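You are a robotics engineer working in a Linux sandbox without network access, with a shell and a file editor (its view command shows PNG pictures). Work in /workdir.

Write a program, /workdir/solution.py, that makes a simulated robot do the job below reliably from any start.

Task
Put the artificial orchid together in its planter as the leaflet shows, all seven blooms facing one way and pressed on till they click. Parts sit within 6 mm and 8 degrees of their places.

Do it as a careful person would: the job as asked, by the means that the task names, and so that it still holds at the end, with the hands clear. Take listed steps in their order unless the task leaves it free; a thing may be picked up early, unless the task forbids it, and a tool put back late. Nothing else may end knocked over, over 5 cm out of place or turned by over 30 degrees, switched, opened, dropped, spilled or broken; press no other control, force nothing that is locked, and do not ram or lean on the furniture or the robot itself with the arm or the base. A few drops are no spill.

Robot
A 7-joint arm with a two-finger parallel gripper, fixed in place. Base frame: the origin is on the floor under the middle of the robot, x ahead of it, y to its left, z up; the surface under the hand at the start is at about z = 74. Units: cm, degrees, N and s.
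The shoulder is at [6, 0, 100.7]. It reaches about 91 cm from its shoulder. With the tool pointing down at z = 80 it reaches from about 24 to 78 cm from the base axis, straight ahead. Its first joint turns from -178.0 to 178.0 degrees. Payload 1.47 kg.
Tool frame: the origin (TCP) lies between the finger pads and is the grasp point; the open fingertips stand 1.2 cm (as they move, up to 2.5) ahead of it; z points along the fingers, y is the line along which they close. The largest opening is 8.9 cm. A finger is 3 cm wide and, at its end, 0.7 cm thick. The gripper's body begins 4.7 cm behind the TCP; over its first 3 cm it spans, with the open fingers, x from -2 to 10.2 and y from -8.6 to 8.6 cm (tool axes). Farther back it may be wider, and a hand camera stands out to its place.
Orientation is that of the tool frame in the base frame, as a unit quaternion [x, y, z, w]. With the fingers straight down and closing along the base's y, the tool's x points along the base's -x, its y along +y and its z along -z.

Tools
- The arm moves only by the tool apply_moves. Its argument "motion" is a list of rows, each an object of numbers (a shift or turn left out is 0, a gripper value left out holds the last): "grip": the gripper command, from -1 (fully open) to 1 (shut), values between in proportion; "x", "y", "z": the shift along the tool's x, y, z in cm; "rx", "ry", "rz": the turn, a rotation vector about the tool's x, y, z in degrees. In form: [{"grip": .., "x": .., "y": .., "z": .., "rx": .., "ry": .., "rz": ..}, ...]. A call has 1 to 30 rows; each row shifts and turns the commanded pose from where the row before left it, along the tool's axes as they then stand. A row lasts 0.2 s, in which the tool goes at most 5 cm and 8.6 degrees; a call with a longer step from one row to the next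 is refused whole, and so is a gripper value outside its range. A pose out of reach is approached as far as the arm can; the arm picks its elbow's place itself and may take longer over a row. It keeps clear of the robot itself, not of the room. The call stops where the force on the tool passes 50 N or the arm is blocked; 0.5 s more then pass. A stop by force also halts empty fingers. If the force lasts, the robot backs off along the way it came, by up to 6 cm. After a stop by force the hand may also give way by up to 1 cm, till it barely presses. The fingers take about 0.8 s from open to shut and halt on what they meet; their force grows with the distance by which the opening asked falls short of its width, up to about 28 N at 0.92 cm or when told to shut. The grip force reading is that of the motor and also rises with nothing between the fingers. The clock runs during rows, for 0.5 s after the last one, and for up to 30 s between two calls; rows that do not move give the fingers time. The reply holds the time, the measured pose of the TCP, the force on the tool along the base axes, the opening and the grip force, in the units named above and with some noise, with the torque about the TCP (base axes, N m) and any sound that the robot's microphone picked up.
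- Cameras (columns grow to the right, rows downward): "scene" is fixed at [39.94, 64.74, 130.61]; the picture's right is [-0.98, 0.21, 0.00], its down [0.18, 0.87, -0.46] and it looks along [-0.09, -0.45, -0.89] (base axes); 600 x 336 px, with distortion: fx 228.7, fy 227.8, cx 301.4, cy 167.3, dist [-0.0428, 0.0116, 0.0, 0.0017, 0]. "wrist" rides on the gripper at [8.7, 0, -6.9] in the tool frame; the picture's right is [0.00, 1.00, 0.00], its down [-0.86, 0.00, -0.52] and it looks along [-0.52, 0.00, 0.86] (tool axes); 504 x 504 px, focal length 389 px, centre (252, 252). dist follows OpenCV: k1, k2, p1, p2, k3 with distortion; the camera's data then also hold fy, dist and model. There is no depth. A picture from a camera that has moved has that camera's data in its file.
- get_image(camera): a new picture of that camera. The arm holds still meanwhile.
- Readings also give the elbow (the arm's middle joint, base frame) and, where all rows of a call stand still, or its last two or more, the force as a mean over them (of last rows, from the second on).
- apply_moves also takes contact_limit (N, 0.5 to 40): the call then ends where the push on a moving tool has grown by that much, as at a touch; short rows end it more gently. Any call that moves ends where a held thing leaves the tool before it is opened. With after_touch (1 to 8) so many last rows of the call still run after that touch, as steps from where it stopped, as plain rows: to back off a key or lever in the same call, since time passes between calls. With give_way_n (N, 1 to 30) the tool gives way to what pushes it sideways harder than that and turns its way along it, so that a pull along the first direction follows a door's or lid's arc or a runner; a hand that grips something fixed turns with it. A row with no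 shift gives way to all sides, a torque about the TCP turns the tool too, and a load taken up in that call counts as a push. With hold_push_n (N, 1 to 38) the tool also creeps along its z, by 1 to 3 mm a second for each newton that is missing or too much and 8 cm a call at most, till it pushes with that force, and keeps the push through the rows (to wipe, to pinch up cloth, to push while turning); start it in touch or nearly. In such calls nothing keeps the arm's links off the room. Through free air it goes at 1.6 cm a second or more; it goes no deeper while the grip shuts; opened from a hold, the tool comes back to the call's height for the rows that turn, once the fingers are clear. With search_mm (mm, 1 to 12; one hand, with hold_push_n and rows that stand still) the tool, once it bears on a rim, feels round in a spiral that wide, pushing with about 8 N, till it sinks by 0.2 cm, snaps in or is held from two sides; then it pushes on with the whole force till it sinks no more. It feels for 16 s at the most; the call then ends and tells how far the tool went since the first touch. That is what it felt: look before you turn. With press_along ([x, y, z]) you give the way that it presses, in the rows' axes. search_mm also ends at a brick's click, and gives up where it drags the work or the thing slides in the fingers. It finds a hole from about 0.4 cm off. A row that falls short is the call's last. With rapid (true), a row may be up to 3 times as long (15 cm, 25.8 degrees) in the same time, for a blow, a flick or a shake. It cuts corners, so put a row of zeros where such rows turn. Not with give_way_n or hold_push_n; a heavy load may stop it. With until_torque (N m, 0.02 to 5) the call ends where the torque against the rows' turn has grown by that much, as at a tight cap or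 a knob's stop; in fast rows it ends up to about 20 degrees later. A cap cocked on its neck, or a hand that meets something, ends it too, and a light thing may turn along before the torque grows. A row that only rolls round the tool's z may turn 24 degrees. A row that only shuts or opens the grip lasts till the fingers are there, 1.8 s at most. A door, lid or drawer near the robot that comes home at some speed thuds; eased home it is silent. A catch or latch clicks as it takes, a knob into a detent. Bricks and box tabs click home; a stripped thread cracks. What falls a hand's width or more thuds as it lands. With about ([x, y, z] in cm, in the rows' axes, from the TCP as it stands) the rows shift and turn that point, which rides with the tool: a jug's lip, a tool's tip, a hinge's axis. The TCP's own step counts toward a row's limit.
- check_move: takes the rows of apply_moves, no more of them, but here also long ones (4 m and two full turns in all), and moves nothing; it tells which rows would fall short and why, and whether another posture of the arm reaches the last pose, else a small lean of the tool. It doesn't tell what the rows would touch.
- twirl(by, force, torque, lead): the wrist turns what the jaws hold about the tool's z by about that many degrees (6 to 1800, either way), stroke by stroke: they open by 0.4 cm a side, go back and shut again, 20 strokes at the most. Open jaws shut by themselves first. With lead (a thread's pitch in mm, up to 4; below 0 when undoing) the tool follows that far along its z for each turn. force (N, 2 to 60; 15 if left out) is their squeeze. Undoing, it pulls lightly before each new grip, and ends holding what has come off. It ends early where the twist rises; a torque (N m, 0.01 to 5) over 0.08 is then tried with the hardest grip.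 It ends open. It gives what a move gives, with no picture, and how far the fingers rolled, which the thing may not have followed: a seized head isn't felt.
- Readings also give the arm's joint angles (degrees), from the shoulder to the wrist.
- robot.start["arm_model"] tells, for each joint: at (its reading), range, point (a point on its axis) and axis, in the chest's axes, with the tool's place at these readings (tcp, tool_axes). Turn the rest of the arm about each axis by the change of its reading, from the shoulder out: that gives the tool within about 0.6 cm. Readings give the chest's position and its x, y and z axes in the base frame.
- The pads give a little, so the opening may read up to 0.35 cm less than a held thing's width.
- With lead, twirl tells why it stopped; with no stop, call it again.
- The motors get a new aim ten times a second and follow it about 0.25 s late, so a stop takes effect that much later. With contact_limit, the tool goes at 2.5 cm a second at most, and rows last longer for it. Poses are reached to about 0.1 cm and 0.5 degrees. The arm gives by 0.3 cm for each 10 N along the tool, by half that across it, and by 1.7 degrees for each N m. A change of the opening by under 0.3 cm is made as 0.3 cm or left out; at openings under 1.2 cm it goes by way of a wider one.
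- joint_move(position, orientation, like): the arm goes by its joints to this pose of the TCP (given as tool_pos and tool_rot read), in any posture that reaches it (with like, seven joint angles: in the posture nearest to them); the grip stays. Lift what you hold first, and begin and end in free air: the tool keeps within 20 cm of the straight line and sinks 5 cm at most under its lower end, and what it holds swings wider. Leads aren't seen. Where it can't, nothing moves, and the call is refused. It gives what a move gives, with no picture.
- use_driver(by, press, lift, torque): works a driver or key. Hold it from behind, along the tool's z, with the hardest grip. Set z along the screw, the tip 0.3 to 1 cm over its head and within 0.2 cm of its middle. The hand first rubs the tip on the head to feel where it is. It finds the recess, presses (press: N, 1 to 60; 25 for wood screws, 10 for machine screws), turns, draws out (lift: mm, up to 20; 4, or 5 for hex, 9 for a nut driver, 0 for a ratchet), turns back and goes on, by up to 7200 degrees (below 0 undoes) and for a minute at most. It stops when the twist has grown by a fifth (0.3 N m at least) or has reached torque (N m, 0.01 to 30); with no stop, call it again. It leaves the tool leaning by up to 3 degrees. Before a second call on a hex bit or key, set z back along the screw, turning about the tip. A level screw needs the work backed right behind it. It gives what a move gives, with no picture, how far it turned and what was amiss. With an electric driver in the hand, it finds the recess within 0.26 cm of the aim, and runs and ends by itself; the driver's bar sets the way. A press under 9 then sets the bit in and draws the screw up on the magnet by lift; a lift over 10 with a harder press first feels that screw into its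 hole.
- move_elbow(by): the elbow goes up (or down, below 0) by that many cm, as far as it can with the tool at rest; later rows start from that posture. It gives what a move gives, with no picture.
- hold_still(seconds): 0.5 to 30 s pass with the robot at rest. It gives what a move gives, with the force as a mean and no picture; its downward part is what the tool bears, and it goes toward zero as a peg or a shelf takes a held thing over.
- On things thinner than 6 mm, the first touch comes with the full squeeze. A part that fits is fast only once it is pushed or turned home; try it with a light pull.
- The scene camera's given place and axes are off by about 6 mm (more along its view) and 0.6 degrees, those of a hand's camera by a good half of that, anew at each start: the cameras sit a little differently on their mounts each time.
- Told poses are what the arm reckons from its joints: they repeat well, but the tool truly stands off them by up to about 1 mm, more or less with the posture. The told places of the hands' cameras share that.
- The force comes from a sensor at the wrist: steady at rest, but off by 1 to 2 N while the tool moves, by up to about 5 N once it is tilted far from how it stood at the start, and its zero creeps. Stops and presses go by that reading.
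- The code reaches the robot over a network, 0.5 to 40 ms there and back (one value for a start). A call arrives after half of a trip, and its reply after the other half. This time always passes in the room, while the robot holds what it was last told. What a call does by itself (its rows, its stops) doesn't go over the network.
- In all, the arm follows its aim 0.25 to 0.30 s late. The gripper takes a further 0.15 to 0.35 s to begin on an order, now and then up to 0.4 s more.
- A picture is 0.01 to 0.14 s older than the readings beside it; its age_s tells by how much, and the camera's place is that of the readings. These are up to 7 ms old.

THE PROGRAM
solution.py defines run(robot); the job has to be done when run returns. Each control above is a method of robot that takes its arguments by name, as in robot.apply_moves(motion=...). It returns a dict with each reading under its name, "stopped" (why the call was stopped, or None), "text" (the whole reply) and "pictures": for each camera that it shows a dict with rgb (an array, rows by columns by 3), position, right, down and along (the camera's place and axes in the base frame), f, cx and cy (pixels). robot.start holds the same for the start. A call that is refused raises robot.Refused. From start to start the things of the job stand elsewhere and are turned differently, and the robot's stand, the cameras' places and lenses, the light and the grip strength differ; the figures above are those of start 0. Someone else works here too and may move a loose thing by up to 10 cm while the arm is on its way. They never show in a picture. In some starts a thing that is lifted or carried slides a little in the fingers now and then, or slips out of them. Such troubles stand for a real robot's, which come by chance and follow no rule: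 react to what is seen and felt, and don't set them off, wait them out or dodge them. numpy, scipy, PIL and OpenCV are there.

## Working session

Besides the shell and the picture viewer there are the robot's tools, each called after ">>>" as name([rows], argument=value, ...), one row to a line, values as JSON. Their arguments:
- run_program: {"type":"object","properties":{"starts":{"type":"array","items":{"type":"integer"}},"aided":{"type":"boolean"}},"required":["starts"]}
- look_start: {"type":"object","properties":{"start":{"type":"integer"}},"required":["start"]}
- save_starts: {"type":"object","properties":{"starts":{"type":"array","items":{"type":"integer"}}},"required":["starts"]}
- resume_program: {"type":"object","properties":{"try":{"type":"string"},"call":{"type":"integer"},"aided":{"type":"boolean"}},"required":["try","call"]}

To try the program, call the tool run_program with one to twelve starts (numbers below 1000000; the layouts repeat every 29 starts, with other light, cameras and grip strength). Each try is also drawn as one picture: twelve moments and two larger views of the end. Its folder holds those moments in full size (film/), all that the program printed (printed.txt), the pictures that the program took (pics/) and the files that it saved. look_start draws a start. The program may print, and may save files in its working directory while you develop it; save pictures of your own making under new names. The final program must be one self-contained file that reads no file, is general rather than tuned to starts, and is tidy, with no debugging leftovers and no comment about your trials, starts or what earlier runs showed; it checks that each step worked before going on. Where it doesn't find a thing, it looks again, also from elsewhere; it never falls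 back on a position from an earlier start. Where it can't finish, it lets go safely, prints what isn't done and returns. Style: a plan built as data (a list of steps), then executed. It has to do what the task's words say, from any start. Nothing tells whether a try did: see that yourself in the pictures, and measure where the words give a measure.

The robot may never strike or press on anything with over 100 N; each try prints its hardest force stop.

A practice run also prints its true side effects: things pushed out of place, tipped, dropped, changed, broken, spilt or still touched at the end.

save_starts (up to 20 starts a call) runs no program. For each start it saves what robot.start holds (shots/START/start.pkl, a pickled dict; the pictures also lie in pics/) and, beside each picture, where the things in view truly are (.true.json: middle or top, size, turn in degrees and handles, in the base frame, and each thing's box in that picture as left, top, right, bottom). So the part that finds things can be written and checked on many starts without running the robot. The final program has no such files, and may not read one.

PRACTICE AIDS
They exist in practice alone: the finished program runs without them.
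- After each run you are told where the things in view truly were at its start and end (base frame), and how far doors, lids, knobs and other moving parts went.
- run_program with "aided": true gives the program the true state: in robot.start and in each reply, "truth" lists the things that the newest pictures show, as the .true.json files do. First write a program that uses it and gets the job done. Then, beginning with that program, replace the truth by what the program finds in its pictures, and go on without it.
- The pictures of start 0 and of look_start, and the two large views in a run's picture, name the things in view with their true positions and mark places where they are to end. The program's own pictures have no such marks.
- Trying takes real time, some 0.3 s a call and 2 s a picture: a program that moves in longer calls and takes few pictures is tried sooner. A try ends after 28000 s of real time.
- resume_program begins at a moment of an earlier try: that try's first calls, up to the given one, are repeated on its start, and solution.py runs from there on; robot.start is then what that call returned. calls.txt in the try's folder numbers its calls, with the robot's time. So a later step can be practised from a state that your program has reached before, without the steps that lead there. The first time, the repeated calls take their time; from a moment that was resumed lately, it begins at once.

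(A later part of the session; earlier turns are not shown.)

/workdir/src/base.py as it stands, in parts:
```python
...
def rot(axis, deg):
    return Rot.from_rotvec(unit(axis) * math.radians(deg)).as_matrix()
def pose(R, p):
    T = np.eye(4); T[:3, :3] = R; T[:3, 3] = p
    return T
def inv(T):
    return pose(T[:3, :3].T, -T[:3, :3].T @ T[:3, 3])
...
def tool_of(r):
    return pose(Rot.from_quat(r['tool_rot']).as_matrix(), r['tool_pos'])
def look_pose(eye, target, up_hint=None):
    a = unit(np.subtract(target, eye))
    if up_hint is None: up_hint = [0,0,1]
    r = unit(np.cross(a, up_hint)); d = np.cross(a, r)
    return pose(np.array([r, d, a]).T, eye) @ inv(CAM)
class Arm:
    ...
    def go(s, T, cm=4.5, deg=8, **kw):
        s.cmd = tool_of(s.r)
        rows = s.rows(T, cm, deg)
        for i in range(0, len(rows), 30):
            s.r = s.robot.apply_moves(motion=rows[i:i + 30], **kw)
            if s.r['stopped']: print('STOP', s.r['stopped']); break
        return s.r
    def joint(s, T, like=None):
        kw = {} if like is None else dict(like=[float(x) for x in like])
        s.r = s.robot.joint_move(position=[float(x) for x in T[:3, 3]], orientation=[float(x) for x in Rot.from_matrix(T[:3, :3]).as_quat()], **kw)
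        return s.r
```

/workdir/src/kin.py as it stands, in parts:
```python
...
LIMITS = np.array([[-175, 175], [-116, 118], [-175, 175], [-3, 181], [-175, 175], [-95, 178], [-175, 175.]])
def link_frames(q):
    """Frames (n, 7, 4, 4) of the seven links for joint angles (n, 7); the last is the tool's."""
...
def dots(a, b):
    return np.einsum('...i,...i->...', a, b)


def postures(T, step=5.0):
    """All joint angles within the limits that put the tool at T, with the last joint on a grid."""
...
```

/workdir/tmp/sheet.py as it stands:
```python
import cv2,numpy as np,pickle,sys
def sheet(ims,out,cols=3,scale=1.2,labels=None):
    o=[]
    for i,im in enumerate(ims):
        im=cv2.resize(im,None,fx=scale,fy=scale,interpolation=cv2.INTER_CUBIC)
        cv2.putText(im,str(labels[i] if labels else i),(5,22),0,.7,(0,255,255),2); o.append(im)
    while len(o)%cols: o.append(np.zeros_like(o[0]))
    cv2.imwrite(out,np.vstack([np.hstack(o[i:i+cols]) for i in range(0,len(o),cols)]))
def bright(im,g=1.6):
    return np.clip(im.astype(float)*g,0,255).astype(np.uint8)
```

View /workdir/tmp/a.png

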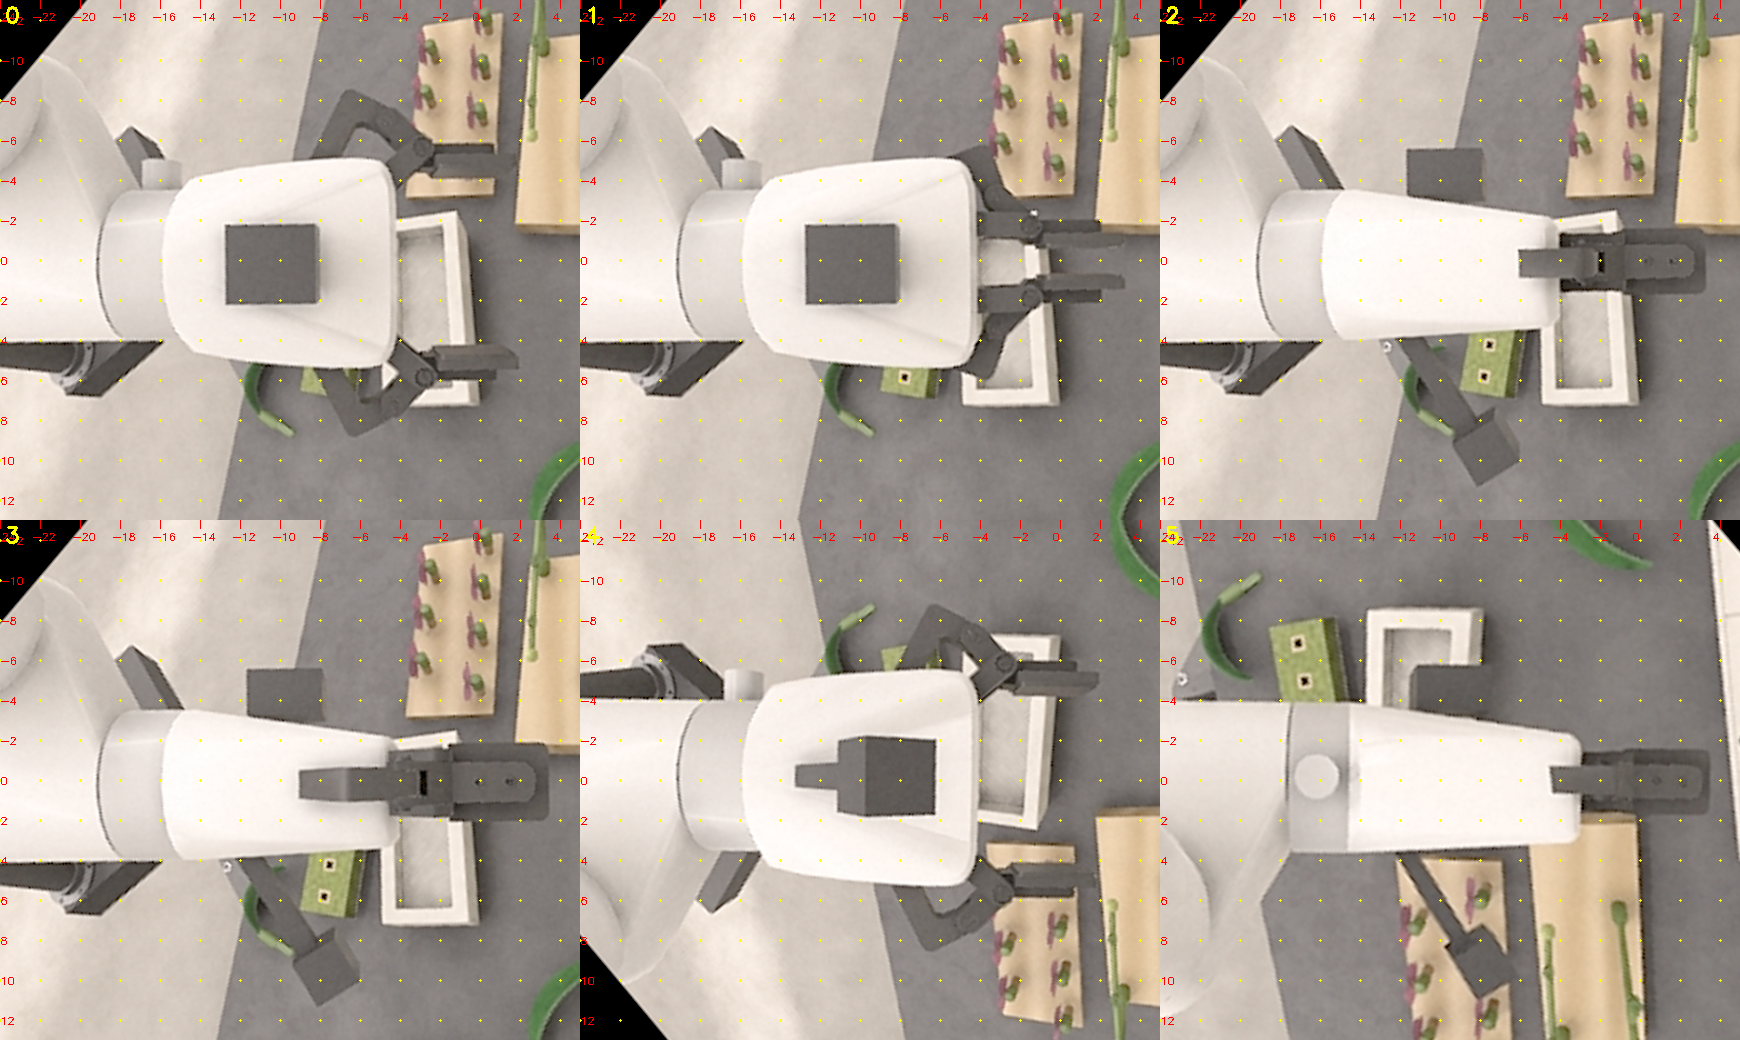

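```bash
cd /workdir && cat > tmp/t.py <<'E'
exec(open('src/base.py').read());exec(open('src/kin.py').read())
import pickle,sys
sys.path.insert(0,'tmp')
from sheet import *
ims=[]
for s in range(0,12):
    d=pickle.load(open(f'shots/{s}/start.pkl','rb'))
    p=d['pictures']['wrist']
    T=link_frames(d['arm_model']['at'])[0,6];T[:3,3]=d['tool_pos']
    C=inv(T)@pose(np.array([p['right'],p['down'],p['along']]).T,p['position'])
    print(s,np.round(C[:3,3],2),np.round(C[:3,2],4),np.round(C[:3,0],4),d['gripper_width'])
    ims.append(((p['rgb'][300:,:,::-1]/255.)**.6*255).astype('u1'))
sheet(ims,'tmp/a.png',3,1.2)
E
python3 tmp/t.py
```

```text
0 [ 8.58  0.   -6.95] [-5.164e-01 -3.000e-04  8.563e-01] [-9.e-04  1.e+00 -2.e-04] 8.88
1 [ 8.68  0.09 -6.98] [-5.174e-01 -2.000e-04  8.557e-01] [-1.e-04  1.e+00  1.e-04] 8.88
2 [ 8.78 -0.02 -6.94] [-5.172e-01  1.000e-04  8.558e-01] [-9.e-04  1.e+00 -7.e-04] 8.88
3 [ 8.62  0.1  -6.92] [-0.5164  0.0009  0.8563] [-1.0e-04  1.0e+00 -1.1e-03] 8.89
4 [ 8.63  0.07 -6.93] [-5.174e-01 -1.000e-04  8.557e-01] [0.0017 1.     0.0011] 8.89
5 [ 8.74 -0.01 -6.93] [-5.185e-01 -2.000e-04  8.550e-01] [-5.e-04  1.e+00 -0.e+00] 8.88
6 [ 8.68  0.05 -6.94] [-5.179e-01  1.000e-04  8.555e-01] [-8.e-04  1.e+00 -6.e-04] 8.88
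7 [ 8.71 -0.02 -6.93] [-5.176e-01  8.000e-04  8.557e-01] [-1.e-04  1.e+00 -9.e-04] 8.88
8 [ 8.68  0.07 -6.96] [-5.161e-01 -6.000e-04  8.566e-01] [-1.3e-03  1.0e+00 -1.0e-04] 8.88
9 [ 8.65  0.1  -6.94] [-5.161e-01 -2.000e-04  8.566e-01] [3.e-04 1.e+00 5.e-04] 8.87
10 [ 8.72  0.01 -6.98] [-5.171e-01 -3.000e-04  8.559e-01] [1.e-04 1.e+00 3.e-04] 8.88
11 [ 8.68 -0.07 -6.95] [-0.5179 -0.0017  0.8556] [1.e-04 1.e+00 2.e-03] 8.88
```

View /workdir/tmp/a.png

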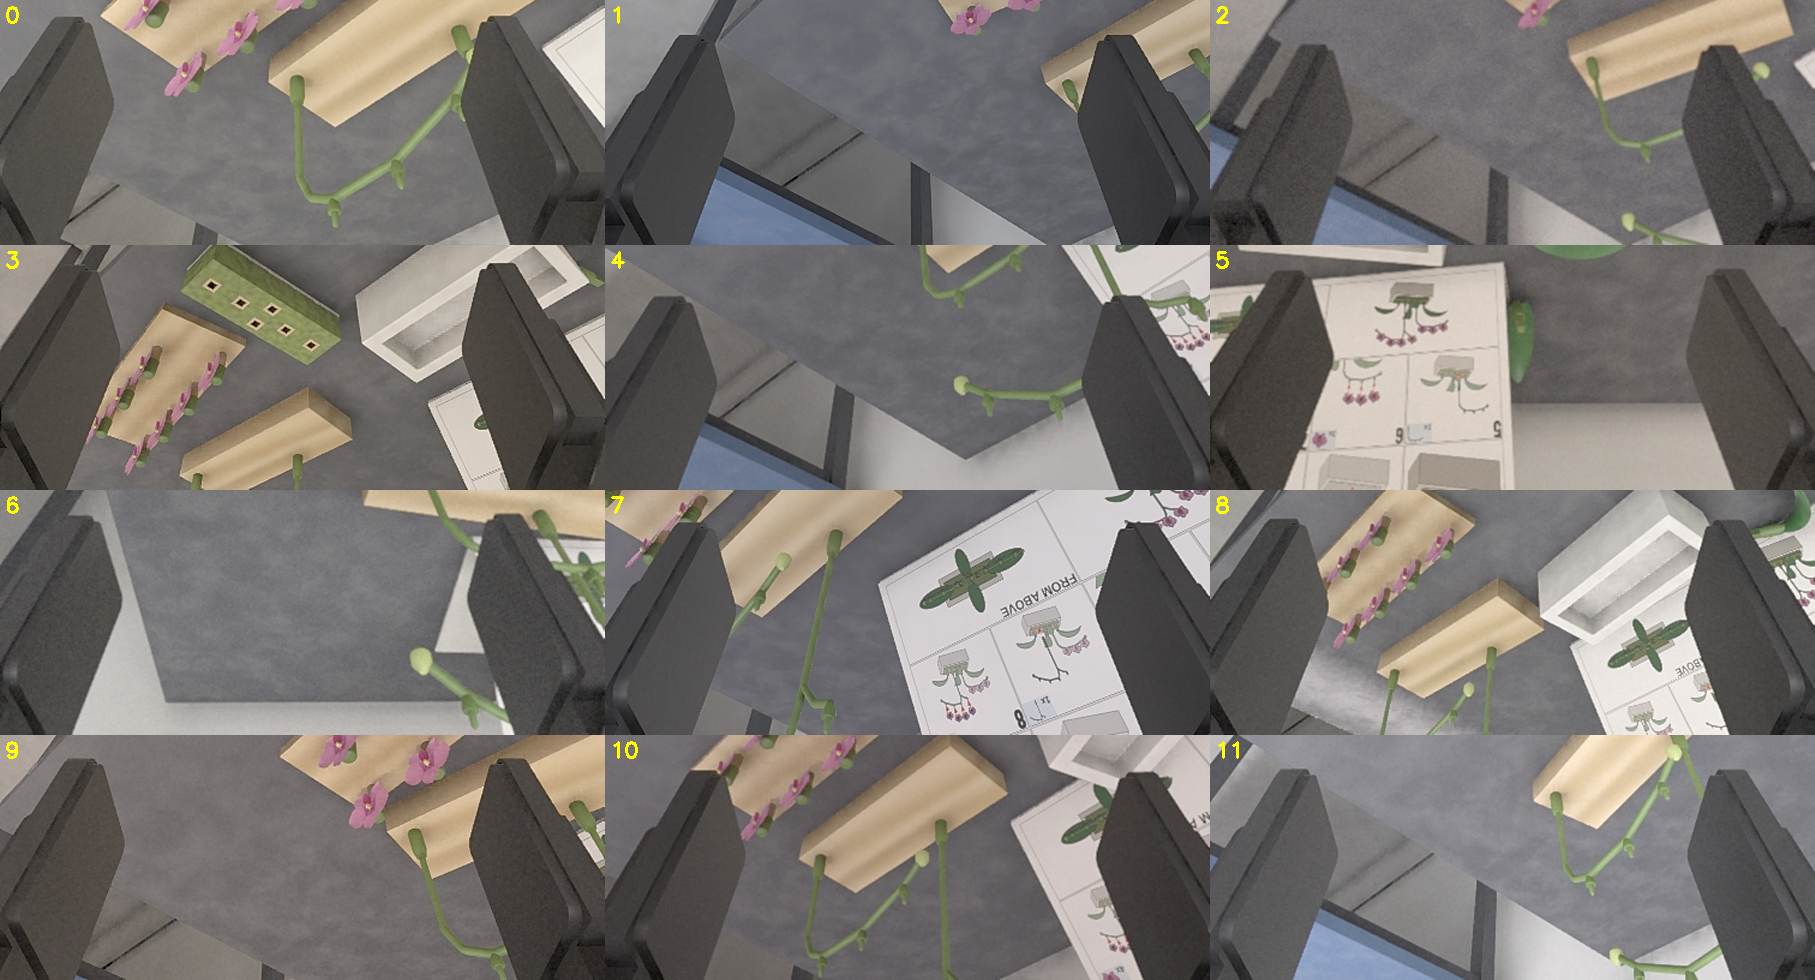

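```bash
cd /workdir && cat > tmp/t.py <<'E'
exec(open('src/base.py').read());exec(open('src/kin.py').read())
import pickle,sys
L=pickle.load(open('runs/005_start16/ex2.pkl','rb'))
for n,p,tp,tr in L[:12]:
    P=pose(np.array([p['right'],p['down'],p['along']]).T,p['position'])
    C=inv(pose(Rot.from_quat(tr).as_matrix(),tp))@P
    print(n,np.round(C[:3,3],2),np.round(C[:3,2],4),p['age_s'])
L=pickle.load(open('runs/006_start0/ex3.pkl','rb'))
for _,p,T,w,q in L:
    P=pose(np.array([p['right'],p['down'],p['along']]).T,p['position'])
    C=inv(T)@P
    C2=inv(link_frames(q)[0,6])@P
    print(w,np.round(C[:3,3],2),np.round(C[:3,2],4),np.round(C2[:3,3],2),np.round(C2[:3,2],4))
E
python3 tmp/t.py
```

```text
bloom [ 8.71  0.1  -6.93] [-0.518   0.0035  0.8554] 0.126
bloom [ 8.65  0.07 -6.97] [-0.5167  0.0036  0.8561] 0.108
bloom [ 8.74  0.02 -6.96] [-0.5187  0.0019  0.8549] 0.137
bloom [ 8.74  0.04 -6.98] [-0.5168  0.004   0.8562] 0.119
bloom [ 8.74  0.03 -6.98] [-0.5168  0.0039  0.856 ] 0.124
bloom [ 8.74  0.04 -7.04] [-0.5099  0.0033  0.8602] 0.123
bloom top [ 8.65  0.15 -6.93] [-5.179e-01 -6.000e-04  8.553e-01] 0.13
spike [ 8.66  0.11 -6.94] [-5.147e-01  3.000e-04  8.574e-01] 0.136
spike [ 8.63  0.15 -6.92] [-0.5149  0.0018  0.8573] 0.118
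spike [ 8.64  0.09 -6.87] [-0.5192  0.0043  0.8547] 0.124
spike [ 8.71  0.11 -6.9 ] [-0.5166  0.004   0.8562] 0.129
spike [ 8.71  0.08 -6.93] [-0.5167  0.0016  0.8562] 0.125
8.88 [ 8.64 -0.02 -6.88] [-5.168e-01 -5.000e-04  8.562e-01] [ 8.59 -0.05 -6.91] [-0.5171 -0.0016  0.856 ]
4.4 [ 8.64 -0.02 -6.88] [-5.168e-01 -6.000e-04  8.561e-01] [ 8.59 -0.05 -6.91] [-0.5171 -0.0017  0.8559]
1.32 [ 8.64 -0.02 -6.87] [-5.168e-01 -6.000e-04  8.561e-01] [ 8.59 -0.05 -6.9 ] [-0.5171 -0.0017  0.8559]
1.32 [ 8.64  0.05 -6.84] [-0.5174 -0.002   0.8557] [ 8.65 -0.   -6.83] [-0.5176 -0.0012  0.8556]
8.88 [ 8.65  0.04 -6.84] [-0.5175 -0.0019  0.8558] [ 8.65 -0.   -6.83] [-0.5177 -0.0011  0.8556]
8.88 [ 8.7   0.04 -6.89] [-5.171e-01 -6.000e-04  8.560e-01] [ 8.68  0.06 -6.87] [-5.184e-01 -4.000e-04  8.552e-01]
1.36 [ 8.7   0.04 -6.89] [-5.172e-01 -5.000e-04  8.559e-01] [ 8.68  0.06 -6.87] [-5.184e-01 -4.000e-04  8.552e-01]
1.36 [ 8.71 -0.03 -6.88] [-5.162e-01  5.000e-04  8.564e-01] [ 8.73 -0.08 -6.9 ] [-0.5169 -0.0011  0.8559]
```

```bash
cd /workdir && cat > src/ex4.py <<'E'
import pickle, time
def best_q(T, near):
    q = postures(T, 2.0)
    if not len(q): return None
    F = link_frames(q)
    margin = np.minimum(q - LIMITS[:, 0], LIMITS[:, 1] - q).min(1)
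    cost = -F[:, 3, 2, 3] + 0.05 * np.abs(q - near).sum(1) + np.maximum(0, 20 - margin)
    return q[np.argmin(cost)]
def run(robot):
    a = Arm(robot)
    log=[]
    tr = robot.start['truth']
    def shot(tgt, dist, az, tilt, name, roll=0):
        # az: where the camera stands, seen from the target; tilt from the vertical
        d = np.array([math.sin(math.radians(tilt))*math.cos(math.radians(az)), math.sin(math.radians(tilt))*math.sin(math.radians(az)), math.cos(math.radians(tilt))])
        up = np.array([math.cos(math.radians(az+roll)), math.sin(math.radians(az+roll)), 0])
        T = look_pose(np.array(tgt)+dist*d, tgt, up)
        q = best_q(T, np.array(a.r['joint angles']))
        if q is None: print('no ik'); return
        for k in range(2):
            try:
                if np.abs(q-np.array(a.r['joint angles'])).max()>50:
                    U = tool_of(a.r); U[2,3]=max(U[2,3],98); a.go(U)
                    U = T.copy(); U[2,3]=max(U[2,3],98); qq=best_q(U,q)
                    if qq is not None: a.joint(U,qq)
                r = a.joint(T, q); break
            except robot.Refused as e:
                print('refused', e); return
        a.r = r = robot.hold_still(seconds=0.5)
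        p = robot.get_image(camera='wrist')['pictures']['wrist']
        print(name, np.round(q), r['joint angles'], np.round(T[:3,3]-r['tool_pos'],2), r['force'], r['time_s'])
        log.append((name,p,{k:v for k,v in r.items() if k not in ('pictures','truth')}))
    m=[t for t in tr if t['name']=='moss block'][0]['centre']; m=[m[0],m[1],78]
    for az,tilt,dist in [(0,20,20),(0,35,17),(45,30,24),(90,25,20),(135,30,20),(170,10,20),(-135,30,20),(-90,25,20),(-45,10,18),(0,0,28)]:
        shot(m,dist,az,tilt,'moss')
    for t in tr:
        if 'leaf' in t['name'] and t['name']!='leaf block' and t['name']!='leaflet' and t['centre'][0]<55:
            c=list(t['centre'])
            for az,tilt,dist in [(0,10,22),(60,40,22),(120,40,22),(180,35,24),(-120,40,22),(-60,40,22)]:
                shot(c,dist,az,tilt,t['name']+str(t['centre']))
            if t['tilt']<5:
                for az,tilt,dist in [(180,62,22),(150,60,22),(90,60,22)]:
                    shot(c,dist,az,tilt,t['name']+str(t['centre']))
    # small steps
    for d in (0.03,0.03,0.03,-0.03,-0.03,0.1,-0.1):
        r=robot.apply_moves(motion=[dict(x=d),{},{}]); print(d,r['tool_pos'],r['force'],r['wrist_torque'])
    pickle.dump(log,open('ex.pkl','wb'))
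E
cat src/base.py src/kin.py src/ex4.py > solution.py
```

```text
(no output)
```

>>> run_program(starts=[6,12], aided=true)

```text
start 6: the program ran to its end; ended at 159 s after 136 calls; force stops 0; side effects: none; picture: runs/007_start6/film.png
truly, at the start (base frame, cm): stone planter middle [47.6, 7.5, 77.5], turned 62.0 degrees; moss block middle [32.8, 9.2, 76.0], turned -97.0 degrees; long leaf middle [67.8, 32.7, 75.3], turned -12.0 degrees; long leaf middle [47.7, 34.2, 78.7], turned 81.0 degrees; short leaf middle [28.3, 43.3, 75.2], turned 104.0 degrees; short leaf middle [31.3, 19.9, 75.2], turned -152.0 degrees; short flower spike middle [50.1, -19.2, 82.7], turned -101.0 degrees; tall flower spike middle [55.7, -19.9, 86.7], turned -101.0 degrees; orchid bloom middle [38.8, -11.5, 78.5], turned -90.0 degrees; orchid bloom middle [38.8, -18.3, 78.5], turned -90.0 degrees; orchid bloom middle [38.9, -25.1, 78.5], turned -90.0 degrees; orchid bloom middle [38.9, -31.9, 78.5], turned -90.0 degrees; orchid bloom middle [32.0, -14.9, 78.5], turned -90.0 degrees; orchid bloom middle [32.1, -21.7, 78.5], turned -90.0 degrees; orchid bloom middle [32.1, -28.5, 78.5], turned -90.0 degrees; bloom peg block middle [35.3, -21.7, 75.9], turned -90.0 degrees
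truly, at the end (base frame, cm): stone planter middle [47.6, 7.5, 77.5], turned 62.0 degrees; moss block middle [32.8, 9.2, 76.0], turned -97.0 degrees; long leaf middle [67.8, 32.7, 75.3], turned -12.0 degrees; long leaf middle [47.7, 34.2, 78.7], turned 81.0 degrees; short leaf middle [28.3, 43.3, 75.2], turned 104.0 degrees; short leaf middle [31.3, 19.9, 75.2], turned -152.0 degrees; short flower spike middle [50.1, -19.2, 82.7], turned -101.0 degrees; orchid bloom middle [38.8, -11.5, 78.5], turned -90.0 degrees; orchid bloom middle [38.8, -18.3, 78.5], turned -90.0 degrees; orchid bloom middle [38.9, -25.1, 78.5], turned -90.0 degrees; orchid bloom middle [38.9, -31.9, 78.5], turned -90.0 degrees; orchid bloom middle [32.0, -14.9, 78.5], turned -90.0 degrees; orchid bloom middle [32.1, -21.7, 78.5], turned -90.0 degrees; orchid bloom middle [32.1, -28.5, 78.5], turned -90.0 degrees; leaf block middle [43.4, 30.7, 75.5], turned -99.0 degrees; bloom peg block middle [35.3, -21.7, 75.9], turned -90.0 degrees
154.   54.    1.   96.  -44.] [-111.8, -55.7, 148.0, 54.4, 5.7, 95.7, -46.6] [ 0.    0.   -0.02] [-0.1, 0.0, -0.4] 85.5
short leaf[28.3, 43.3, 75.2] [-71.  -7. 142. 130. -25.  40.  90.] [-61.7, -8.2, 132.2, 130.2, -22.2, 39.4, 88.0] [ 0.04 -0.03  0.02] [-0.2, 0.1, 0.1] 92.7
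short leaf[28.3, 43.3, 75.2] [-95. -27. 153. 100.  13.  65.  -6.] [-89.9, -28.5, 147.1, 99.4, 16.4, 66.2, -8.8] [ 0.01 -0.03 -0.  ] [-0.1, 0.1, -0.2] 98.9
short leaf[28.3, 43.3, 75.2] [-83. -21. 149. 109.   4.  58. -54.] [-83.4, -21.1, 150.5, 109.6, 3.7, 57.3, -53.9] [0.03 0.03 0.03] [-0.1, 0.0, -0.1] 101.6
short leaf[28.3, 43.3, 75.2] [ -77.   -5.  146.  126.   -1.   48. -110.] [-71.4, -5.8, 140.1, 126.3, 0.0, 47.7, -111.2] [ 0.05 -0.05 -0.02] [-0.2, 0.0, -0.2] 106.6
short leaf[28.3, 43.3, 75.2] [ -32.   18.   95.  139.  -30.   38. -154.] [-31.2, 19.8, 94.5, 138.6, -33.6, 38.6, -152.1] [0.02 0.03 0.06] [-0.3, 0.0, -0.3] 109.3
short leaf[28.3, 43.3, 75.2] [-19.  18.  76. 131. -14.  42. 126.] [-17.2, 15.7, 73.5, 130.8, -10.4, 41.1, 122.6] [0.02 0.02 0.03] [-0.4, 0.1, -0.3] 119.1
short leaf[31.3, 19.9, 75.2] [-100.   40.  145.  166.  -55.   47.   88.] [-97.0, 41.1, 142.4, 165.7, -57.0, 49.4, 89.2] [ 0.02  0.   -0.02] [-0.2, 0.1, -0.1] 124.1
short leaf[31.3, 19.9, 75.2] [-91.   7. 134. 139. -10.  55. -10.] [-81.8, 9.0, 124.7, 139.1, -12.0, 55.3, -8.5] [ 0.03 -0.01 -0.02] [-0.3, -0.1, -0.2] 129.9
short leaf[31.3, 19.9, 75.2] [-82.  22. 133. 149. -30.  54. -46.] [-76.6, 24.0, 127.9, 148.8, -33.1, 55.7, -44.3] [ 0.01 -0.01  0.02] [0.0, 0.3, -0.4] 132.4
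short leaf[31.3, 19.9, 75.2] [-100.   40.  145.  160.  -31.   55. -110.] [-94.9, 41.8, 140.5, 160.0, -34.4, 57.2, -107.2] [-0.   -0.04 -0.02] [-0.2, 0.0, -0.1] 137.7
short leaf[31.3, 19.9, 75.2] [ -49.  -21.   65.  144. -143.  -45.  -70.] [-50.9, -22.1, 66.3, 143.9, -141.4, -45.6, -72.7] [ 0.05 -0.01  0.02] [-0.6, 0.0, -0.2] 145.8
short leaf[31.3, 19.9, 75.2] [ -97.  -21.  107.  128. -144.  -54. -132.] [-96.1, -21.2, 106.3, 128.3, -143.7, -54.5, -133.1] [ 0.02 -0.01 -0.02] [-0.5, 0.0, -0.1] 151.1
0.03 [33.56, 15.95, 86.53] [-0.4, 0.1, -0.2] [-0.01, -0.06, -0.01]
0.03 [33.56, 15.95, 86.53] [-0.4, -0.1, -0.1] [0.02, -0.04, -0.01]
0.03 [33.56, 15.83, 86.55] [-0.4, 0.2, -0.1] [-0.01, -0.04, 0.0]
-0.03 [33.57, 15.83, 86.55] [-0.4, 0.0, -0.2] [0.02, -0.04, -0.02]
-0.03 [33.58, 15.94, 86.55] [-0.1, 0.0, -0.3] [0.01, 0.0, 0.0]
0.1 [33.69, 15.84, 86.44] [-0.4, -0.1, -0.1] [0.02, -0.04, 0.0]
-0.1 [33.56, 15.95, 86.55] [0.1, -0.1, -0.2] [0.02, 0.02, 0.0]

start 12: the program ran to its end; ended at 161 s after 142 calls; force stops 0; side effects: none; picture: runs/007_start12/film.png
truly, at the start (base frame, cm): stone planter middle [47.3, -19.3, 77.5], turned 176.0 degrees; moss block middle [26.3, -36.1, 76.0], turned -105.0 degrees; long leaf middle [43.4, -6.7, 75.3], turned 27.0 degrees; long leaf middle [65.2, 8.8, 75.3], turned 86.0 degrees; short leaf middle [37.1, 8.1, 78.8], turned 87.0 degrees; short leaf middle [24.2, -19.4, 75.2], turned 113.0 degrees; short flower spike middle [52.3, -45.2, 82.7], turned -82.0 degrees; tall flower spike middle [57.8, -44.1, 86.7], turned -82.0 degrees; orchid bloom middle [45.1, -39.3, 78.5], turned -90.0 degrees; orchid bloom middle [45.1, -46.1, 78.5], turned -90.0 degrees; orchid bloom middle [45.1, -52.9, 78.5],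 turned -90.0 degrees; orchid bloom middle [45.1, -59.7, 78.5], turned -90.0 degrees; orchid bloom middle [38.3, -42.7, 78.5], turned -90.0 degrees; orchid bloom middle [38.3, -49.5, 78.5], turned -90.0 degrees; orchid bloom middle [38.3, -56.3, 78.5], turned -90.0 degrees; leaf block middle [40.7, 5.8, 75.5], turned -93.0 degrees
truly, at the end (base frame, cm): stone planter middle [47.3, -19.3, 77.5], turned 176.0 degrees; moss block middle [26.3, -36.1, 76.0], turned -105.0 degrees; long leaf middle [43.4, -6.7, 75.3], turned 27.0 degrees; long leaf middle [65.2, 8.8, 75.3], turned 86.0 degrees; short leaf middle [24.2, -19.4, 75.2], turned 113.0 degrees; short flower spike middle [52.3, -45.2, 82.7], turned -82.0 degrees; tall flower spike middle [57.8, -44.1, 86.7], turned -82.0 degrees; orchid bloom middle [45.1, -39.3, 78.5], turned -90.0 degrees; orchid bloom middle [45.1, -46.1, 78.5], turned -90.0 degrees; orchid bloom middle [45.1, -52.9, 78.5], turned -90.0 degrees; orchid bloom middle [45.1, -59.7, 78.5], turned -90.0 degrees; orchid bloom middle [38.3, -42.7, 78.5], turned -90.0 degrees; orchid bloom middle [38.3, -49.5, 78.5], turned -90.0 degrees; orchid bloom middle [38.3, -56.3, 78.5], turned -90.0 degrees; bloom peg block middle [41.6, -49.5, 75.9], turned -90.0 degrees; leaf block middle [40.7, 5.8, 75.5], turned -93.0 degrees
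ort leaf[37.1, 8.1, 78.8] [ 12. -28.  16. 154.  -2.  52. -92.] [13.3, -27.7, 14.6, 154.3, -2.8, 52.1, -91.9] [ 0.02 -0.01 -0.01] [0.0, -0.4, -0.6] 89.3
short leaf[37.1, 8.1, 78.8] [  28.  -42.  -10.  160.  -10.   58. -154.] [30.0, -41.7, -11.4, 160.1, -10.8, 57.8, -153.3] [ 0.01 -0.03  0.03] [0.5, -0.1, -0.9] 94.2
short leaf[37.1, 8.1, 78.8] [ 16. -37. -13. 162.  -0.  50. 126.] [16.2, -37.0, -13.2, 161.6, -0.9, 49.6, 125.9] [-0.03  0.03 -0.05] [0.8, -0.2, -0.2] 103.6
short leaf[37.1, 8.1, 78.8] [ 18. -19. -15. 146.   4.  56.  62.] [17.3, -18.4, -14.4, 146.1, 4.1, 55.8, 61.5] [-0.02  0.01 -0.01] [0.7, -0.1, 0.5] 108.7
short leaf[37.1, 8.1, 78.8] [ 24. -33.  22. 164. 158. -26.  64.] [25.3, -33.5, 21.8, 164.7, 157.2, -26.3, 64.7] [ 0.04 -0.01 -0.03] [-0.7, -0.5, -2.7] 115.7
short leaf[37.1, 8.1, 78.8] [ 27.  -7.  34. 149. 142. -44. 120.] [26.6, -6.7, 33.7, 148.7, 141.8, -43.7, 120.0] [-0.04  0.02  0.01] [-1.1, -0.4, -2.7] 120.7
short leaf[37.1, 8.1, 78.8] [ 28.  29.  20. 106. 150. -72. 154.] [29.0, 29.0, 19.0, 105.7, 150.3, -72.1, 153.4] [ 0.06 -0.01 -0.02] [-1.7, 0.4, -1.5] 123.3
short leaf[24.2, -19.4, 75.2] [ 10. -38. -59. 150. 154. -39. 152.] [9.9, -37.6, -59.2, 149.7, 153.7, -39.0, 151.4] [ 0.02 -0.01 -0.  ] [-0.1, -0.2, -1.9] 128.8
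short leaf[24.2, -19.4, 75.2] [ 51. -11. -70. 141. 154. -48. 120.] [51.6, -10.9, -70.8, 140.8, 153.8, -47.8, 119.7] [-0.03 -0.01  0.01] [0.0, 0.2, -0.4] 131.4
short leaf[24.2, -19.4, 75.2] [ 13. -26. -39. 155. 148. -43.  60.] [11.0, -25.5, -36.9, 154.4, 149.5, -42.9, 57.7] [ 0.01  0.02 -0.05] [-0.2, -0.2, -1.0] 136.9
short leaf[24.2, -19.4, 75.2] [ 14. -26. -57. 144. 155. -50. -24.] [14.6, -26.9, -57.2, 144.6, 153.8, -50.6, -23.4] [ 0.01  0.02 -0.03] [0.3, 0.0, -0.3] 142.4
short leaf[24.2, -19.4, 75.2] [ 46. -28. -93. 131. 155. -53. -90.] [45.3, -31.7, -90.6, 131.8, 151.0, -54.2, -86.2] [0.03 0.02 0.01] [0.7, -0.1, 0.0] 147.7
short leaf[24.2, -19.4, 75.2] [  74.  -30. -109.  122.  152.  -60. -138.] [71.2, -33.9, -103.8, 122.4, 147.1, -61.9, -133.7] [0.03 0.   0.01] [1.2, 0.0, 0.5] 152.6
0.03 [26.46, -23.36, 86.51] [1.1, 0.0, 0.4] [-0.01, 0.16, 0.02]
0.03 [26.47, -23.44, 86.52] [0.9, 0.0, 0.4] [0.0, 0.12, 0.01]
0.03 [26.47, -23.44, 86.53] [0.9, 0.0, 0.4] [-0.01, 0.14, 0.02]
-0.03 [26.47, -23.44, 86.52] [1.0, 0.0, 0.4] [-0.01, 0.14, 0.02]
-0.03 [26.47, -23.44, 86.53] [0.9, 0.0, 0.3] [-0.01, 0.12, 0.02]
0.1 [26.47, -23.44, 86.53] [1.0, 0.1, 0.5] [-0.02, 0.13, 0.03]
-0.1 [26.47, -23.44, 86.53] [1.0, 0.0, 0.5] [-0.02, 0.15, 0.03]
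```

```bash
cd /workdir && cat > tmp/eng.py <<'E'
exec(open('/workdir/src/base.py').read());exec(open('/workdir/src/kin.py').read())
import pickle,sys
sys.path.insert(0,'/workdir/tmp')
from sheet import *
from scipy.optimize import least_squares
from scipy import ndimage
def small(v):
    return pose(Rot.from_rotvec(np.radians(v[3:6])).as_matrix(), v[:3])
def ortho(R):
    u,_,vt=np.linalg.svd(R);return u@vt
CAM0=pose(ortho(np.array([[0, 1, 0], [-0.856, 0, -0.517], [-0.517, 0, 0.856]]).T), [8.68, 0, -6.93])
class V:
    def __init__(s,p,tool_pos=None):
        s.rgb=p['rgb'];s.img=s.rgb.astype('f4');s.f=p['f'];s.c=np.array([p['cx'],p['cy']])
        s.P0=pose(ortho(np.array([p['right'],p['down'],p['along']]).T),p['position'])
        s.Pc=s.P0.copy()
        if tool_pos is not None:
            T=s.P0@inv(CAM0);T[:3,3]=tool_pos;s.P0=T@CAM0
        s.P=s.P0
    def cal(s,d):
        s.P=s.P0@small(d)
        if len(d)>6: s.f=389.4+d[6]
    def proj(s,X):
        Y=(X-s.P[:3,3])@s.P[:3,:3];return s.f*Y[...,:2]/Y[...,2:]+s.c-0.5
    def ray(s,uv):
        uv=np.asarray(uv,float);d=np.concatenate([(uv+0.5-s.c)/s.f,np.ones(uv.shape[:-1]+(1,))],-1);return d@s.P[:3,:3].T
    def onz(s,uv,z):
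        d=s.ray(uv);return s.P[:3,3]+d*((z-s.P[2,3])/d[...,2:])
def app(T,X): return X@T[:3,:3].T+T[:3,3]
def sample(im,uv):
    return cv2.remap(im,uv[...,0].astype('f4'),uv[...,1].astype('f4'),cv2.INTER_LINEAR,borderMode=cv2.BORDER_REPLICATE)
def step_edges(feat,uv,n,reach):
    """strongest fall of feat along n"""
    t=np.arange(-reach-2,reach+2.01,0.5)
    prof=sample(feat,uv[:,None]+n[:,None]*t[None,:,None])
    g=-ndimage.gaussian_filter1d(prof,1.6,axis=1,order=1,mode='nearest')*2
    k=np.argmax(g[:,4:-4],1)+4;i=np.arange(len(k))
    a,b,c=g[i,k-1],g[i,k],g[i,k+1]
    off=t[k]+0.5*np.clip(0.5*(a-c)/(a-2*b+c-1e-9),-1,1)
    ok=(b>=a)&(b>=c)&(uv.min(1)>reach+2)&(uv.max(1)<501-reach)
    return off,b*ok
def finger_mask():
    m=np.zeros((504,504),'u1')
    cv2.fillPoly(m,[np.array([[0,400],[40,305],[100,305],[125,400],[85,504],[0,504]]),np.array([[504,400],[464,305],[404,305],[379,400],[419,504],[504,504]])],1)
    return m
FM=finger_mask()
def square(cx,cy,hx,hy,n=5,frac=.7):
    t=np.linspace(-frac,frac,n);P=[];N=[]
    for sx in (1,-1):
        P+=[(cx+sx*hx,cy+k*hy,0) for k in t];N+=[(sx,0,0)]*n
        P+=[(cx+k*hx,cy+sx*hy,0) for k in t];N+=[(0,sx,0)]*n
    return np.array(P),np.array(N,float)
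def img_normal(v,X,N,up=(0,0,1)):
    uv=v.proj(X);tn=v.proj(X+0.05*np.cross(N,up))-uv;n=np.stack([tn[:,1],-tn[:,0]],1);n/=np.linalg.norm(n,axis=1,keepdims=True)
    n*=np.sign(dots(n,v.proj(X+0.05*N)-uv))[:,None];return uv,n
def show(v,uvs,g=.7,cols=((0,0,255),(255,0,0),(0,255,255)),S=2):
    im=cv2.resize(((v.rgb[:,:,::-1]/255.)**g*255).astype('u1'),None,fx=S,fy=S,interpolation=cv2.INTER_CUBIC)
    for uv,c in zip(uvs,cols):
        for p in uv: cv2.circle(im,(int((p[0]+.5)*S),int((p[1]+.5)*S)),1,c,-1)
    return im
E
cat > tmp/cal.py <<'E'
exec(open('/workdir/tmp/eng.py').read())
def sockets(g):
    a,b,c=g[:3];return [(a,0),(-a,0),(b,0),(-b,0),(0,c),(0,-c)]
def moss_model(g):
    P=[];N=[];S=[]
    for x,y in sockets(g):
        for h,sg in ((g[3],1),(g[4],-1)):
            p,n=square(x,y,h,h);P.append(p);N.append(n);S+=[sg]*len(p)
    return np.concatenate(P),np.concatenate(N),np.array(S)
def blobs(v):
    r=cv2.GaussianBlur(v.img[...,0],(0,0),1)
    m=(r>0.6*np.percentile(r,99.8)).astype('u1')
    out=[]
    for th in (.5,.6,.7):
        cs,h=cv2.findContours((r>th*np.percentile(r,99.8)).astype('u1'),cv2.RETR_CCOMP,cv2.CHAIN_APPROX_NONE)
        for c,hh in zip(cs,h[0]):
            if hh[3]>=0 and 40<cv2.contourArea(c)<900 and cv2.contourArea(cs[hh[3]])<6*cv2.contourArea(c): out.append(c[:,0].mean(0))
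    return np.array(out)
def calib(views,x0,free_geo=True,free_f=False,verbose=True):
    g0=np.array([6.3,2.9,1.35,.7,.37])
    x=np.r_[np.zeros(7),x0,g0]
    def M(x): return pose(rot([0,0,1],x[10]),x[7:10])
    def setc(x):
        for v in views: v.cal(x[:7])
    # blobs first
    B=[blobs(v) for v in views]
    for it in range(3):
        setc(x);obs=[]
        for v,b in zip(views,B):
            if not len(b): continue
            uv=v.proj(app(M(x),np.array([(a,c,0) for a,c in sockets(x[11:])])))
            d=np.linalg.norm(b[:,None]-uv[None],axis=2);k=d.argmin(1);ok=d.min(1)<20
            obs.append((v,k[ok],b[ok]))
        def res(y):
            setc(y);S=app(M(y),np.array([(a,c,0) for a,c in sockets(y[11:])]))
            return np.concatenate([(v.proj(S[k])-b).ravel() for v,k,b in obs]+[y[:6],y[6:7]*100,y[14:]-g0[3:]])
        x=least_squares(res,x,loss='soft_l1').x
    for reach in (4,2,2):
        setc(x);obs=[]
        P,N,S=moss_model(x[11:]);T=M(x)
        for v in views:
            uv,n=img_normal(v,app(T,P),N@T[:3,:3].T);n*=S[:,None]
            off,w=step_edges(v.img[...,0],uv,n,reach)
            ok=(w>8)&(sample(FM,uv[None])[0]==0)
            obs.append((v,np.flatnonzero(ok),(uv+n*off[:,None])[ok],n[ok]))
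        def res(y,split=False):
            setc(y);X=app(M(y),moss_model(y[11:])[0])
            r=[dots(v.proj(X[k])-b,n) for v,k,b,n in obs]
            if split: return r
            return np.concatenate(r+[y[:6]*.3,y[6:7]*(0.01 if free_f else 100)])
        x=least_squares(res,x,loss='soft_l1',f_scale=.5).x
    if verbose:
        print('cam',np.round(x[:7],3),'moss',np.round(x[7:11],3),'geo',np.round(x[11:],3))
        print('rms',[ (len(r),round(float(np.std(r)),2)) for r in res(x,True)])
    return x
if __name__=='__main__':
  for run,x0 in (('007_start6',[32.8,9.2,78,-97]),('007_start12',[26.3,-36.1,78,-105])):
    L=pickle.load(open(f'/workdir/runs/{run}/ex.pkl','rb'))
    for mode in (0,1):
        views=[V(p,r['tool_pos'] if mode else None) for n,p,r in L if n=='moss']
        x=calib(views,x0)
    calib(views,x0,free_f=True)
    calib(views[::2],x0);calib(views[1::2],x0)
    print(np.round([ (v.Pc[:3,3]-v.P0[:3,3]) for v in views],2))
    np.save(f'/workdir/runs/{run}/cal.npy',x)
E
python3 tmp/cal.py
```

```text
cam [ 0.259  0.082 -0.19  -0.191 -0.103  0.358  0.   ] moss [ 32.764   9.245  78.056 -96.615] geo [6.623 3.011 1.405 0.716 0.388]
rms [(240, 0.29), (240, 0.14), (240, 0.13), (240, 0.16), (240, 0.15), (240, 0.15), (240, 0.23), (240, 0.31)]
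cam [ 0.197  0.157 -0.038 -0.009  0.062  0.142 -0.   ] moss [ 32.765   9.178  78.046 -96.357] geo [6.574 2.988 1.394 0.71  0.385]
rms [(240, 0.15), (240, 0.14), (240, 0.14), (240, 0.2), (240, 0.22), (240, 0.13), (240, 0.18), (240, 0.14)]
cam [ 0.198  0.162 -0.026  0.005  0.06   0.14  -1.786] moss [ 32.765   9.178  78.048 -96.355] geo [6.598 3.    1.4   0.713 0.387]
rms [(240, 0.15), (240, 0.14), (240, 0.14), (240, 0.19), (240, 0.23), (240, 0.13), (240, 0.18), (240, 0.14)]
cam [ 0.212  0.147 -0.062 -0.177  0.025 -0.146  0.   ] moss [ 32.755   9.176  78.165 -96.082] geo [6.55  2.978 1.391 0.709 0.383]
rms [(240, 0.14), (240, 0.11), (240, 0.14), (240, 0.16)]
cam [ 0.21   0.093 -0.081 -0.174  0.019  0.251  0.   ] moss [ 32.766   9.18   78.018 -96.477] geo [6.599 3.001 1.4   0.712 0.388]
rms [(240, 0.13), (240, 0.12), (240, 0.11), (240, 0.12)]
[[-0.02  0.06 -0.02]
 [-0.04  0.08 -0.  ]
 [ 0.01  0.07  0.01]
 [-0.    0.05  0.  ]
 [ 0.02  0.06 -0.  ]
 [ 0.01  0.05  0.01]
 [ 0.02  0.06  0.01]
 [-0.01  0.1   0.02]]
cam [ 0.388 -0.523  0.442 -0.318 -0.171 -0.041 -0.   ] moss [  26.341  -35.999   78.042 -105.208] geo [6.587 2.994 1.397 0.709 0.397]
rms [(240, 0.24), (240, 0.18), (240, 0.17), (240, 0.23), (240, 0.17), (240, 0.2), (240, 0.18), (240, 0.25), (235, 0.21), (240, 0.12)]
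cam [ 0.438 -0.482  0.442 -0.228 -0.286  0.453 -0.   ] moss [  26.327  -36.071   78.009 -105.738] geo [6.597 2.998 1.399 0.71  0.398]
rms [(240, 0.13), (240, 0.4), (240, 0.12), (240, 0.15), (240, 0.21), (240, 0.36), (240, 0.37), (240, 0.37), (235, 0.13), (240, 0.2)]
cam [ 0.439 -0.481  0.443 -0.221 -0.287  0.45  -1.5  ] moss [  26.327  -36.071   78.011 -105.736] geo [6.62  3.009 1.404 0.712 0.399]
rms [(240, 0.13), (240, 0.4), (240, 0.12), (240, 0.15), (240, 0.21), (240, 0.36), (240, 0.38), (240, 0.36), (236, 0.12), (240, 0.21)]
cam [ 0.515 -0.496  0.172 -0.396 -0.5    0.797  0.   ] moss [  26.314  -36.065   78.131 -106.122] geo [6.653 3.024 1.411 0.716 0.401]
rms [(240, 0.13), (240, 0.12), (240, 0.17), (240, 0.16), (236, 0.1)]
cam [ 0.438 -0.594  0.534 -0.474 -0.276  0.454  0.   ] moss [  26.324  -36.072   77.926 -105.749] geo [6.599 3.    1.4   0.71  0.398]
rms [(240, 0.3), (240, 0.22), (240, 0.24), (240, 0.38), (240, 0.15)]
[[-0.01  0.07  0.02]
 [-0.03  0.04  0.02]
 [ 0.    0.06  0.01]
 [ 0.03  0.07  0.03]
 [ 0.03  0.08  0.  ]
 [ 0.03  0.09 -0.  ]
 [ 0.05  0.09 -0.04]
 [ 0.05  0.1  -0.02]
 [-0.    0.07  0.  ]
 [ 0.    0.08 -0.03]]
```

```bash
cd /workdir && cat > tmp/t.py <<'E'
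__name__='x'
exec(open('/workdir/tmp/cal.py').read())
for run,x0 in (('007_start6',[32.8,9.2,78,-97]),('007_start12',[26.3,-36.1,78,-105])):
    L=[l for l in pickle.load(open(f'/workdir/runs/{run}/ex.pkl','rb')) if l[0]=='moss']
    views=[V(p,r['tool_pos']) for n,p,r in L]
    x=calib(views,x0)
    g=np.array([6.6,3,1.4,.712,x[15]])
    P,N,S=moss_model(g);T=pose(rot([0,0,1],x[10]),x[7:10]);obs=[]
    for v in views:
        uv,n=img_normal(v,app(T,P),N@T[:3,:3].T);n*=S[:,None]
        off,w=step_edges(v.img[...,0],uv,n,2)
        ok=(w>8)&(sample(FM,uv[None])[0]==0)
        obs.append((v,np.flatnonzero(ok),(uv+n*off[:,None])[ok],n[ok]))
    Q=np.array([r['joint angles'] for n,p,r in L]); print(Q)
    F0=link_frames(Q)[:,6]
    for mode in ('tool','cam'):
      base=[(v.P0 if mode=='tool' else v.Pc).copy() for v in views]
      for kind in ('none','dq','dq_pos'):
        def res(y,split=False):
            F=link_frames(Q+y[10:17])[:,6]
            X=app(pose(rot([0,0,1],y[9]),y[6:9]),P);r=[]
            for (v,k,b,n),f,f0,B in zip(obs,F,F0,base):
                if kind=='none': D=np.eye(4)
                elif kind=='dq': D=f@inv(f0)
                else: D=pose(np.eye(3),f[:3,3]-f0[:3,3])
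                v.P=D@B@small(y[:6]);r.append(dots(v.proj(X[k])-b,n))
            if split: return r
            return np.concatenate(r+[y[:6]*.3,y[10:]*10])
        y=least_squares(res,np.r_[x[:6],x[7:11],np.zeros(7)]).x
        print(mode,kind,np.round(y,2).tolist(),[round(float(np.sqrt(np.mean(r*r))),2) for r in res(y,True)])
E
python3 tmp/t.py
```

```text
cam [ 0.197  0.157 -0.038 -0.009  0.062  0.142 -0.   ] moss [ 32.765   9.178  78.046 -96.357] geo [6.574 2.988 1.394 0.71  0.385]
rms [(240, 0.15), (240, 0.14), (240, 0.14), (240, 0.2), (240, 0.22), (240, 0.13), (240, 0.18), (240, 0.14)]
[[ -60.9  -35.3   61.4  145.3 -137.4  -49.1  150.8]
 [ -92.5  -36.4   90.3  133.4 -136.9  -59.6  149.6]
 [ -80.5  -25.3   84.7  125.4 -149.6  -60.   122.6]
 [ -75.5  -15.1   79.7  134.8 -152.7  -50.9   76. ]
 [ -73.6  -21.6   80.6  134.7 -152.   -53.3   33.5]
 [-126.6  -30.1  124.5  114.9 -151.5  -72.5   -7.6]
 [ -73.8  -21.7   78.2  135.6 -154.2  -52.9  -58.1]
 [ -77.7  -26.9   84.7  132.2 -154.4  -54.1  -99.7]]
tool none [0.2, 0.15, -0.11, -0.02, 0.05, 0.17, 32.76, 9.18, 78.04, -96.38, 0.0, 0.0, 0.0, 0.0, 0.0, 0.0, 0.0] [0.15, 0.16, 0.17, 0.2, 0.23, 0.13, 0.18, 0.14]
tool dq [0.21, 0.18, -0.15, 0.01, 0.04, 0.17, 32.77, 9.13, 78.09, -96.42, -0.0, -0.04, -0.04, 0.0, -0.03, -0.01, -0.0] [0.14, 0.15, 0.15, 0.2, 0.18, 0.11, 0.16, 0.15]
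tool dq_pos [0.21, 0.16, -0.12, -0.01, 0.03, 0.22, 32.78, 9.13, 78.07, -96.45, -0.04, -0.02, -0.03, -0.02, -0.04, -0.03, 0.0] [0.12, 0.16, 0.16, 0.21, 0.19, 0.12, 0.17, 0.14]
cam none [0.26, 0.09, -0.12, -0.18, -0.1, 0.35, 32.76, 9.25, 78.06, -96.61, 0.0, 0.0, 0.0, 0.0, 0.0, 0.0, 0.0] [0.29, 0.16, 0.15, 0.17, 0.15, 0.16, 0.24, 0.31]
cam dq [0.29, 0.15, -0.18, -0.1, -0.19, 0.47, 32.65, 9.14, 78.1, -96.82, 0.0, -0.09, -0.06, 0.12, -0.06, -0.06, 0.0] [0.16, 0.16, 0.13, 0.16, 0.12, 0.14, 0.17, 0.26]
cam dq_pos [0.29, 0.09, -0.14, -0.22, -0.19, 0.55, 32.66, 9.17, 78.07, -96.83, 0.03, -0.1, -0.07, 0.1, -0.08, -0.11, 0.0] [0.16, 0.15, 0.15, 0.16, 0.13, 0.14, 0.22, 0.27]
cam [ 0.438 -0.482  0.442 -0.228 -0.286  0.453 -0.   ] moss [  26.327  -36.071   78.009 -105.738] geo [6.597 2.998 1.399 0.71  0.398]
rms [(240, 0.13), (240, 0.4), (240, 0.12), (240, 0.15), (240, 0.21), (240, 0.36), (240, 0.37), (240, 0.37), (235, 0.13), (240, 0.2)]
[[ -41.9   -7.5  -22.9  141.    10.9   41.7  -72.7]
 [ -19.6    1.2  -38.8  135.4   -3.9   45.6  -55.6]
 [ -20.6  -10.2  -34.7  134.7   -6.    53.9  -96.2]
 [ -15.5   -1.7  -45.9  132.1    2.2   54.4 -152.7]
 [  27.4  -48.4  -79.1  134.   -51.5   70.1 -156.9]
 [   4.2   18.3  -59.6  119.     0.7   66.5  133.2]
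 [  -4.3   -5.9  -57.5  135.5   -8.    47.7   78.6]
 [  -2.1  -11.   -57.3  139.5  -18.4   42.7   43.9]
 [ -17.2  -21.8  -52.9  158.6  -28.8   17.5    0.3]
 [ -24.6  -29.   -51.2  143.3   10.4   47.1  -80.2]]
tool none [0.44, -0.48, 0.43, -0.23, -0.3, 0.48, 26.33, -36.07, 78.01, -105.77, 0.0, 0.0, 0.0, 0.0, 0.0, 0.0, 0.0] [0.13, 0.39, 0.14, 0.16, 0.21, 0.36, 0.37, 0.38, 0.15, 0.22]
tool dq [0.49, -0.48, 0.46, -0.17, -0.44, 0.48, 26.39, -36.1, 78.03, -105.77, -0.0, -0.05, 0.04, -0.01, -0.0, -0.06, 0.01] [0.26, 0.38, 0.11, 0.14, 0.11, 0.29, 0.29, 0.22, 0.19, 0.19]
tool dq_pos [0.47, -0.48, 0.48, -0.14, -0.38, 0.43, 26.48, -36.08, 78.01, -105.72, 0.2, -0.02, -0.01, -0.04, -0.06, -0.12, 0.0] [0.23, 0.32, 0.13, 0.17, 0.15, 0.25, 0.27, 0.23, 0.21, 0.16]
cam none [0.39, -0.53, 0.41, -0.32, -0.17, -0.03, 26.34, -36.0, 78.04, -105.22, 0.0, 0.0, 0.0, 0.0, 0.0, 0.0, 0.0] [0.24, 0.2, 0.18, 0.23, 0.17, 0.2, 0.19, 0.25, 0.22, 0.15]
cam dq [0.38, -0.52, 0.37, -0.34, -0.13, 0.03, 26.34, -35.94, 78.05, -105.26, 0.0, -0.0, 0.03, 0.05, 0.02, 0.01, 0.0] [0.24, 0.18, 0.16, 0.25, 0.1, 0.19, 0.18, 0.23, 0.18, 0.15]
cam dq_pos [0.4, -0.53, 0.4, -0.32, -0.2, 0.04, 26.4, -35.97, 78.03, -105.3, 0.12, 0.04, -0.01, 0.0, -0.04, -0.03, 0.0] [0.23, 0.17, 0.13, 0.23, 0.1, 0.18, 0.2, 0.23, 0.16, 0.15]
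```

```bash
cd /workdir && cat > tmp/t.py <<'E'
exec(open('/workdir/tmp/eng.py').read())
ims=[];lab=[]
for run in ('007_start6','007_start12'):
    L=pickle.load(open(f'/workdir/runs/{run}/ex.pkl','rb'))
    for i,(n,p,r) in enumerate(L):
        if '78.' in n:
            ims.append(((p['rgb'][80:424,80:424,::-1]/255.)**.7*255).astype('u1'));lab.append(run[-2:]+':'+str(i))
sheet(ims,'tmp/a.png',5,1.1,lab)
E
python3 tmp/t.py
```

```text
(no output)
```

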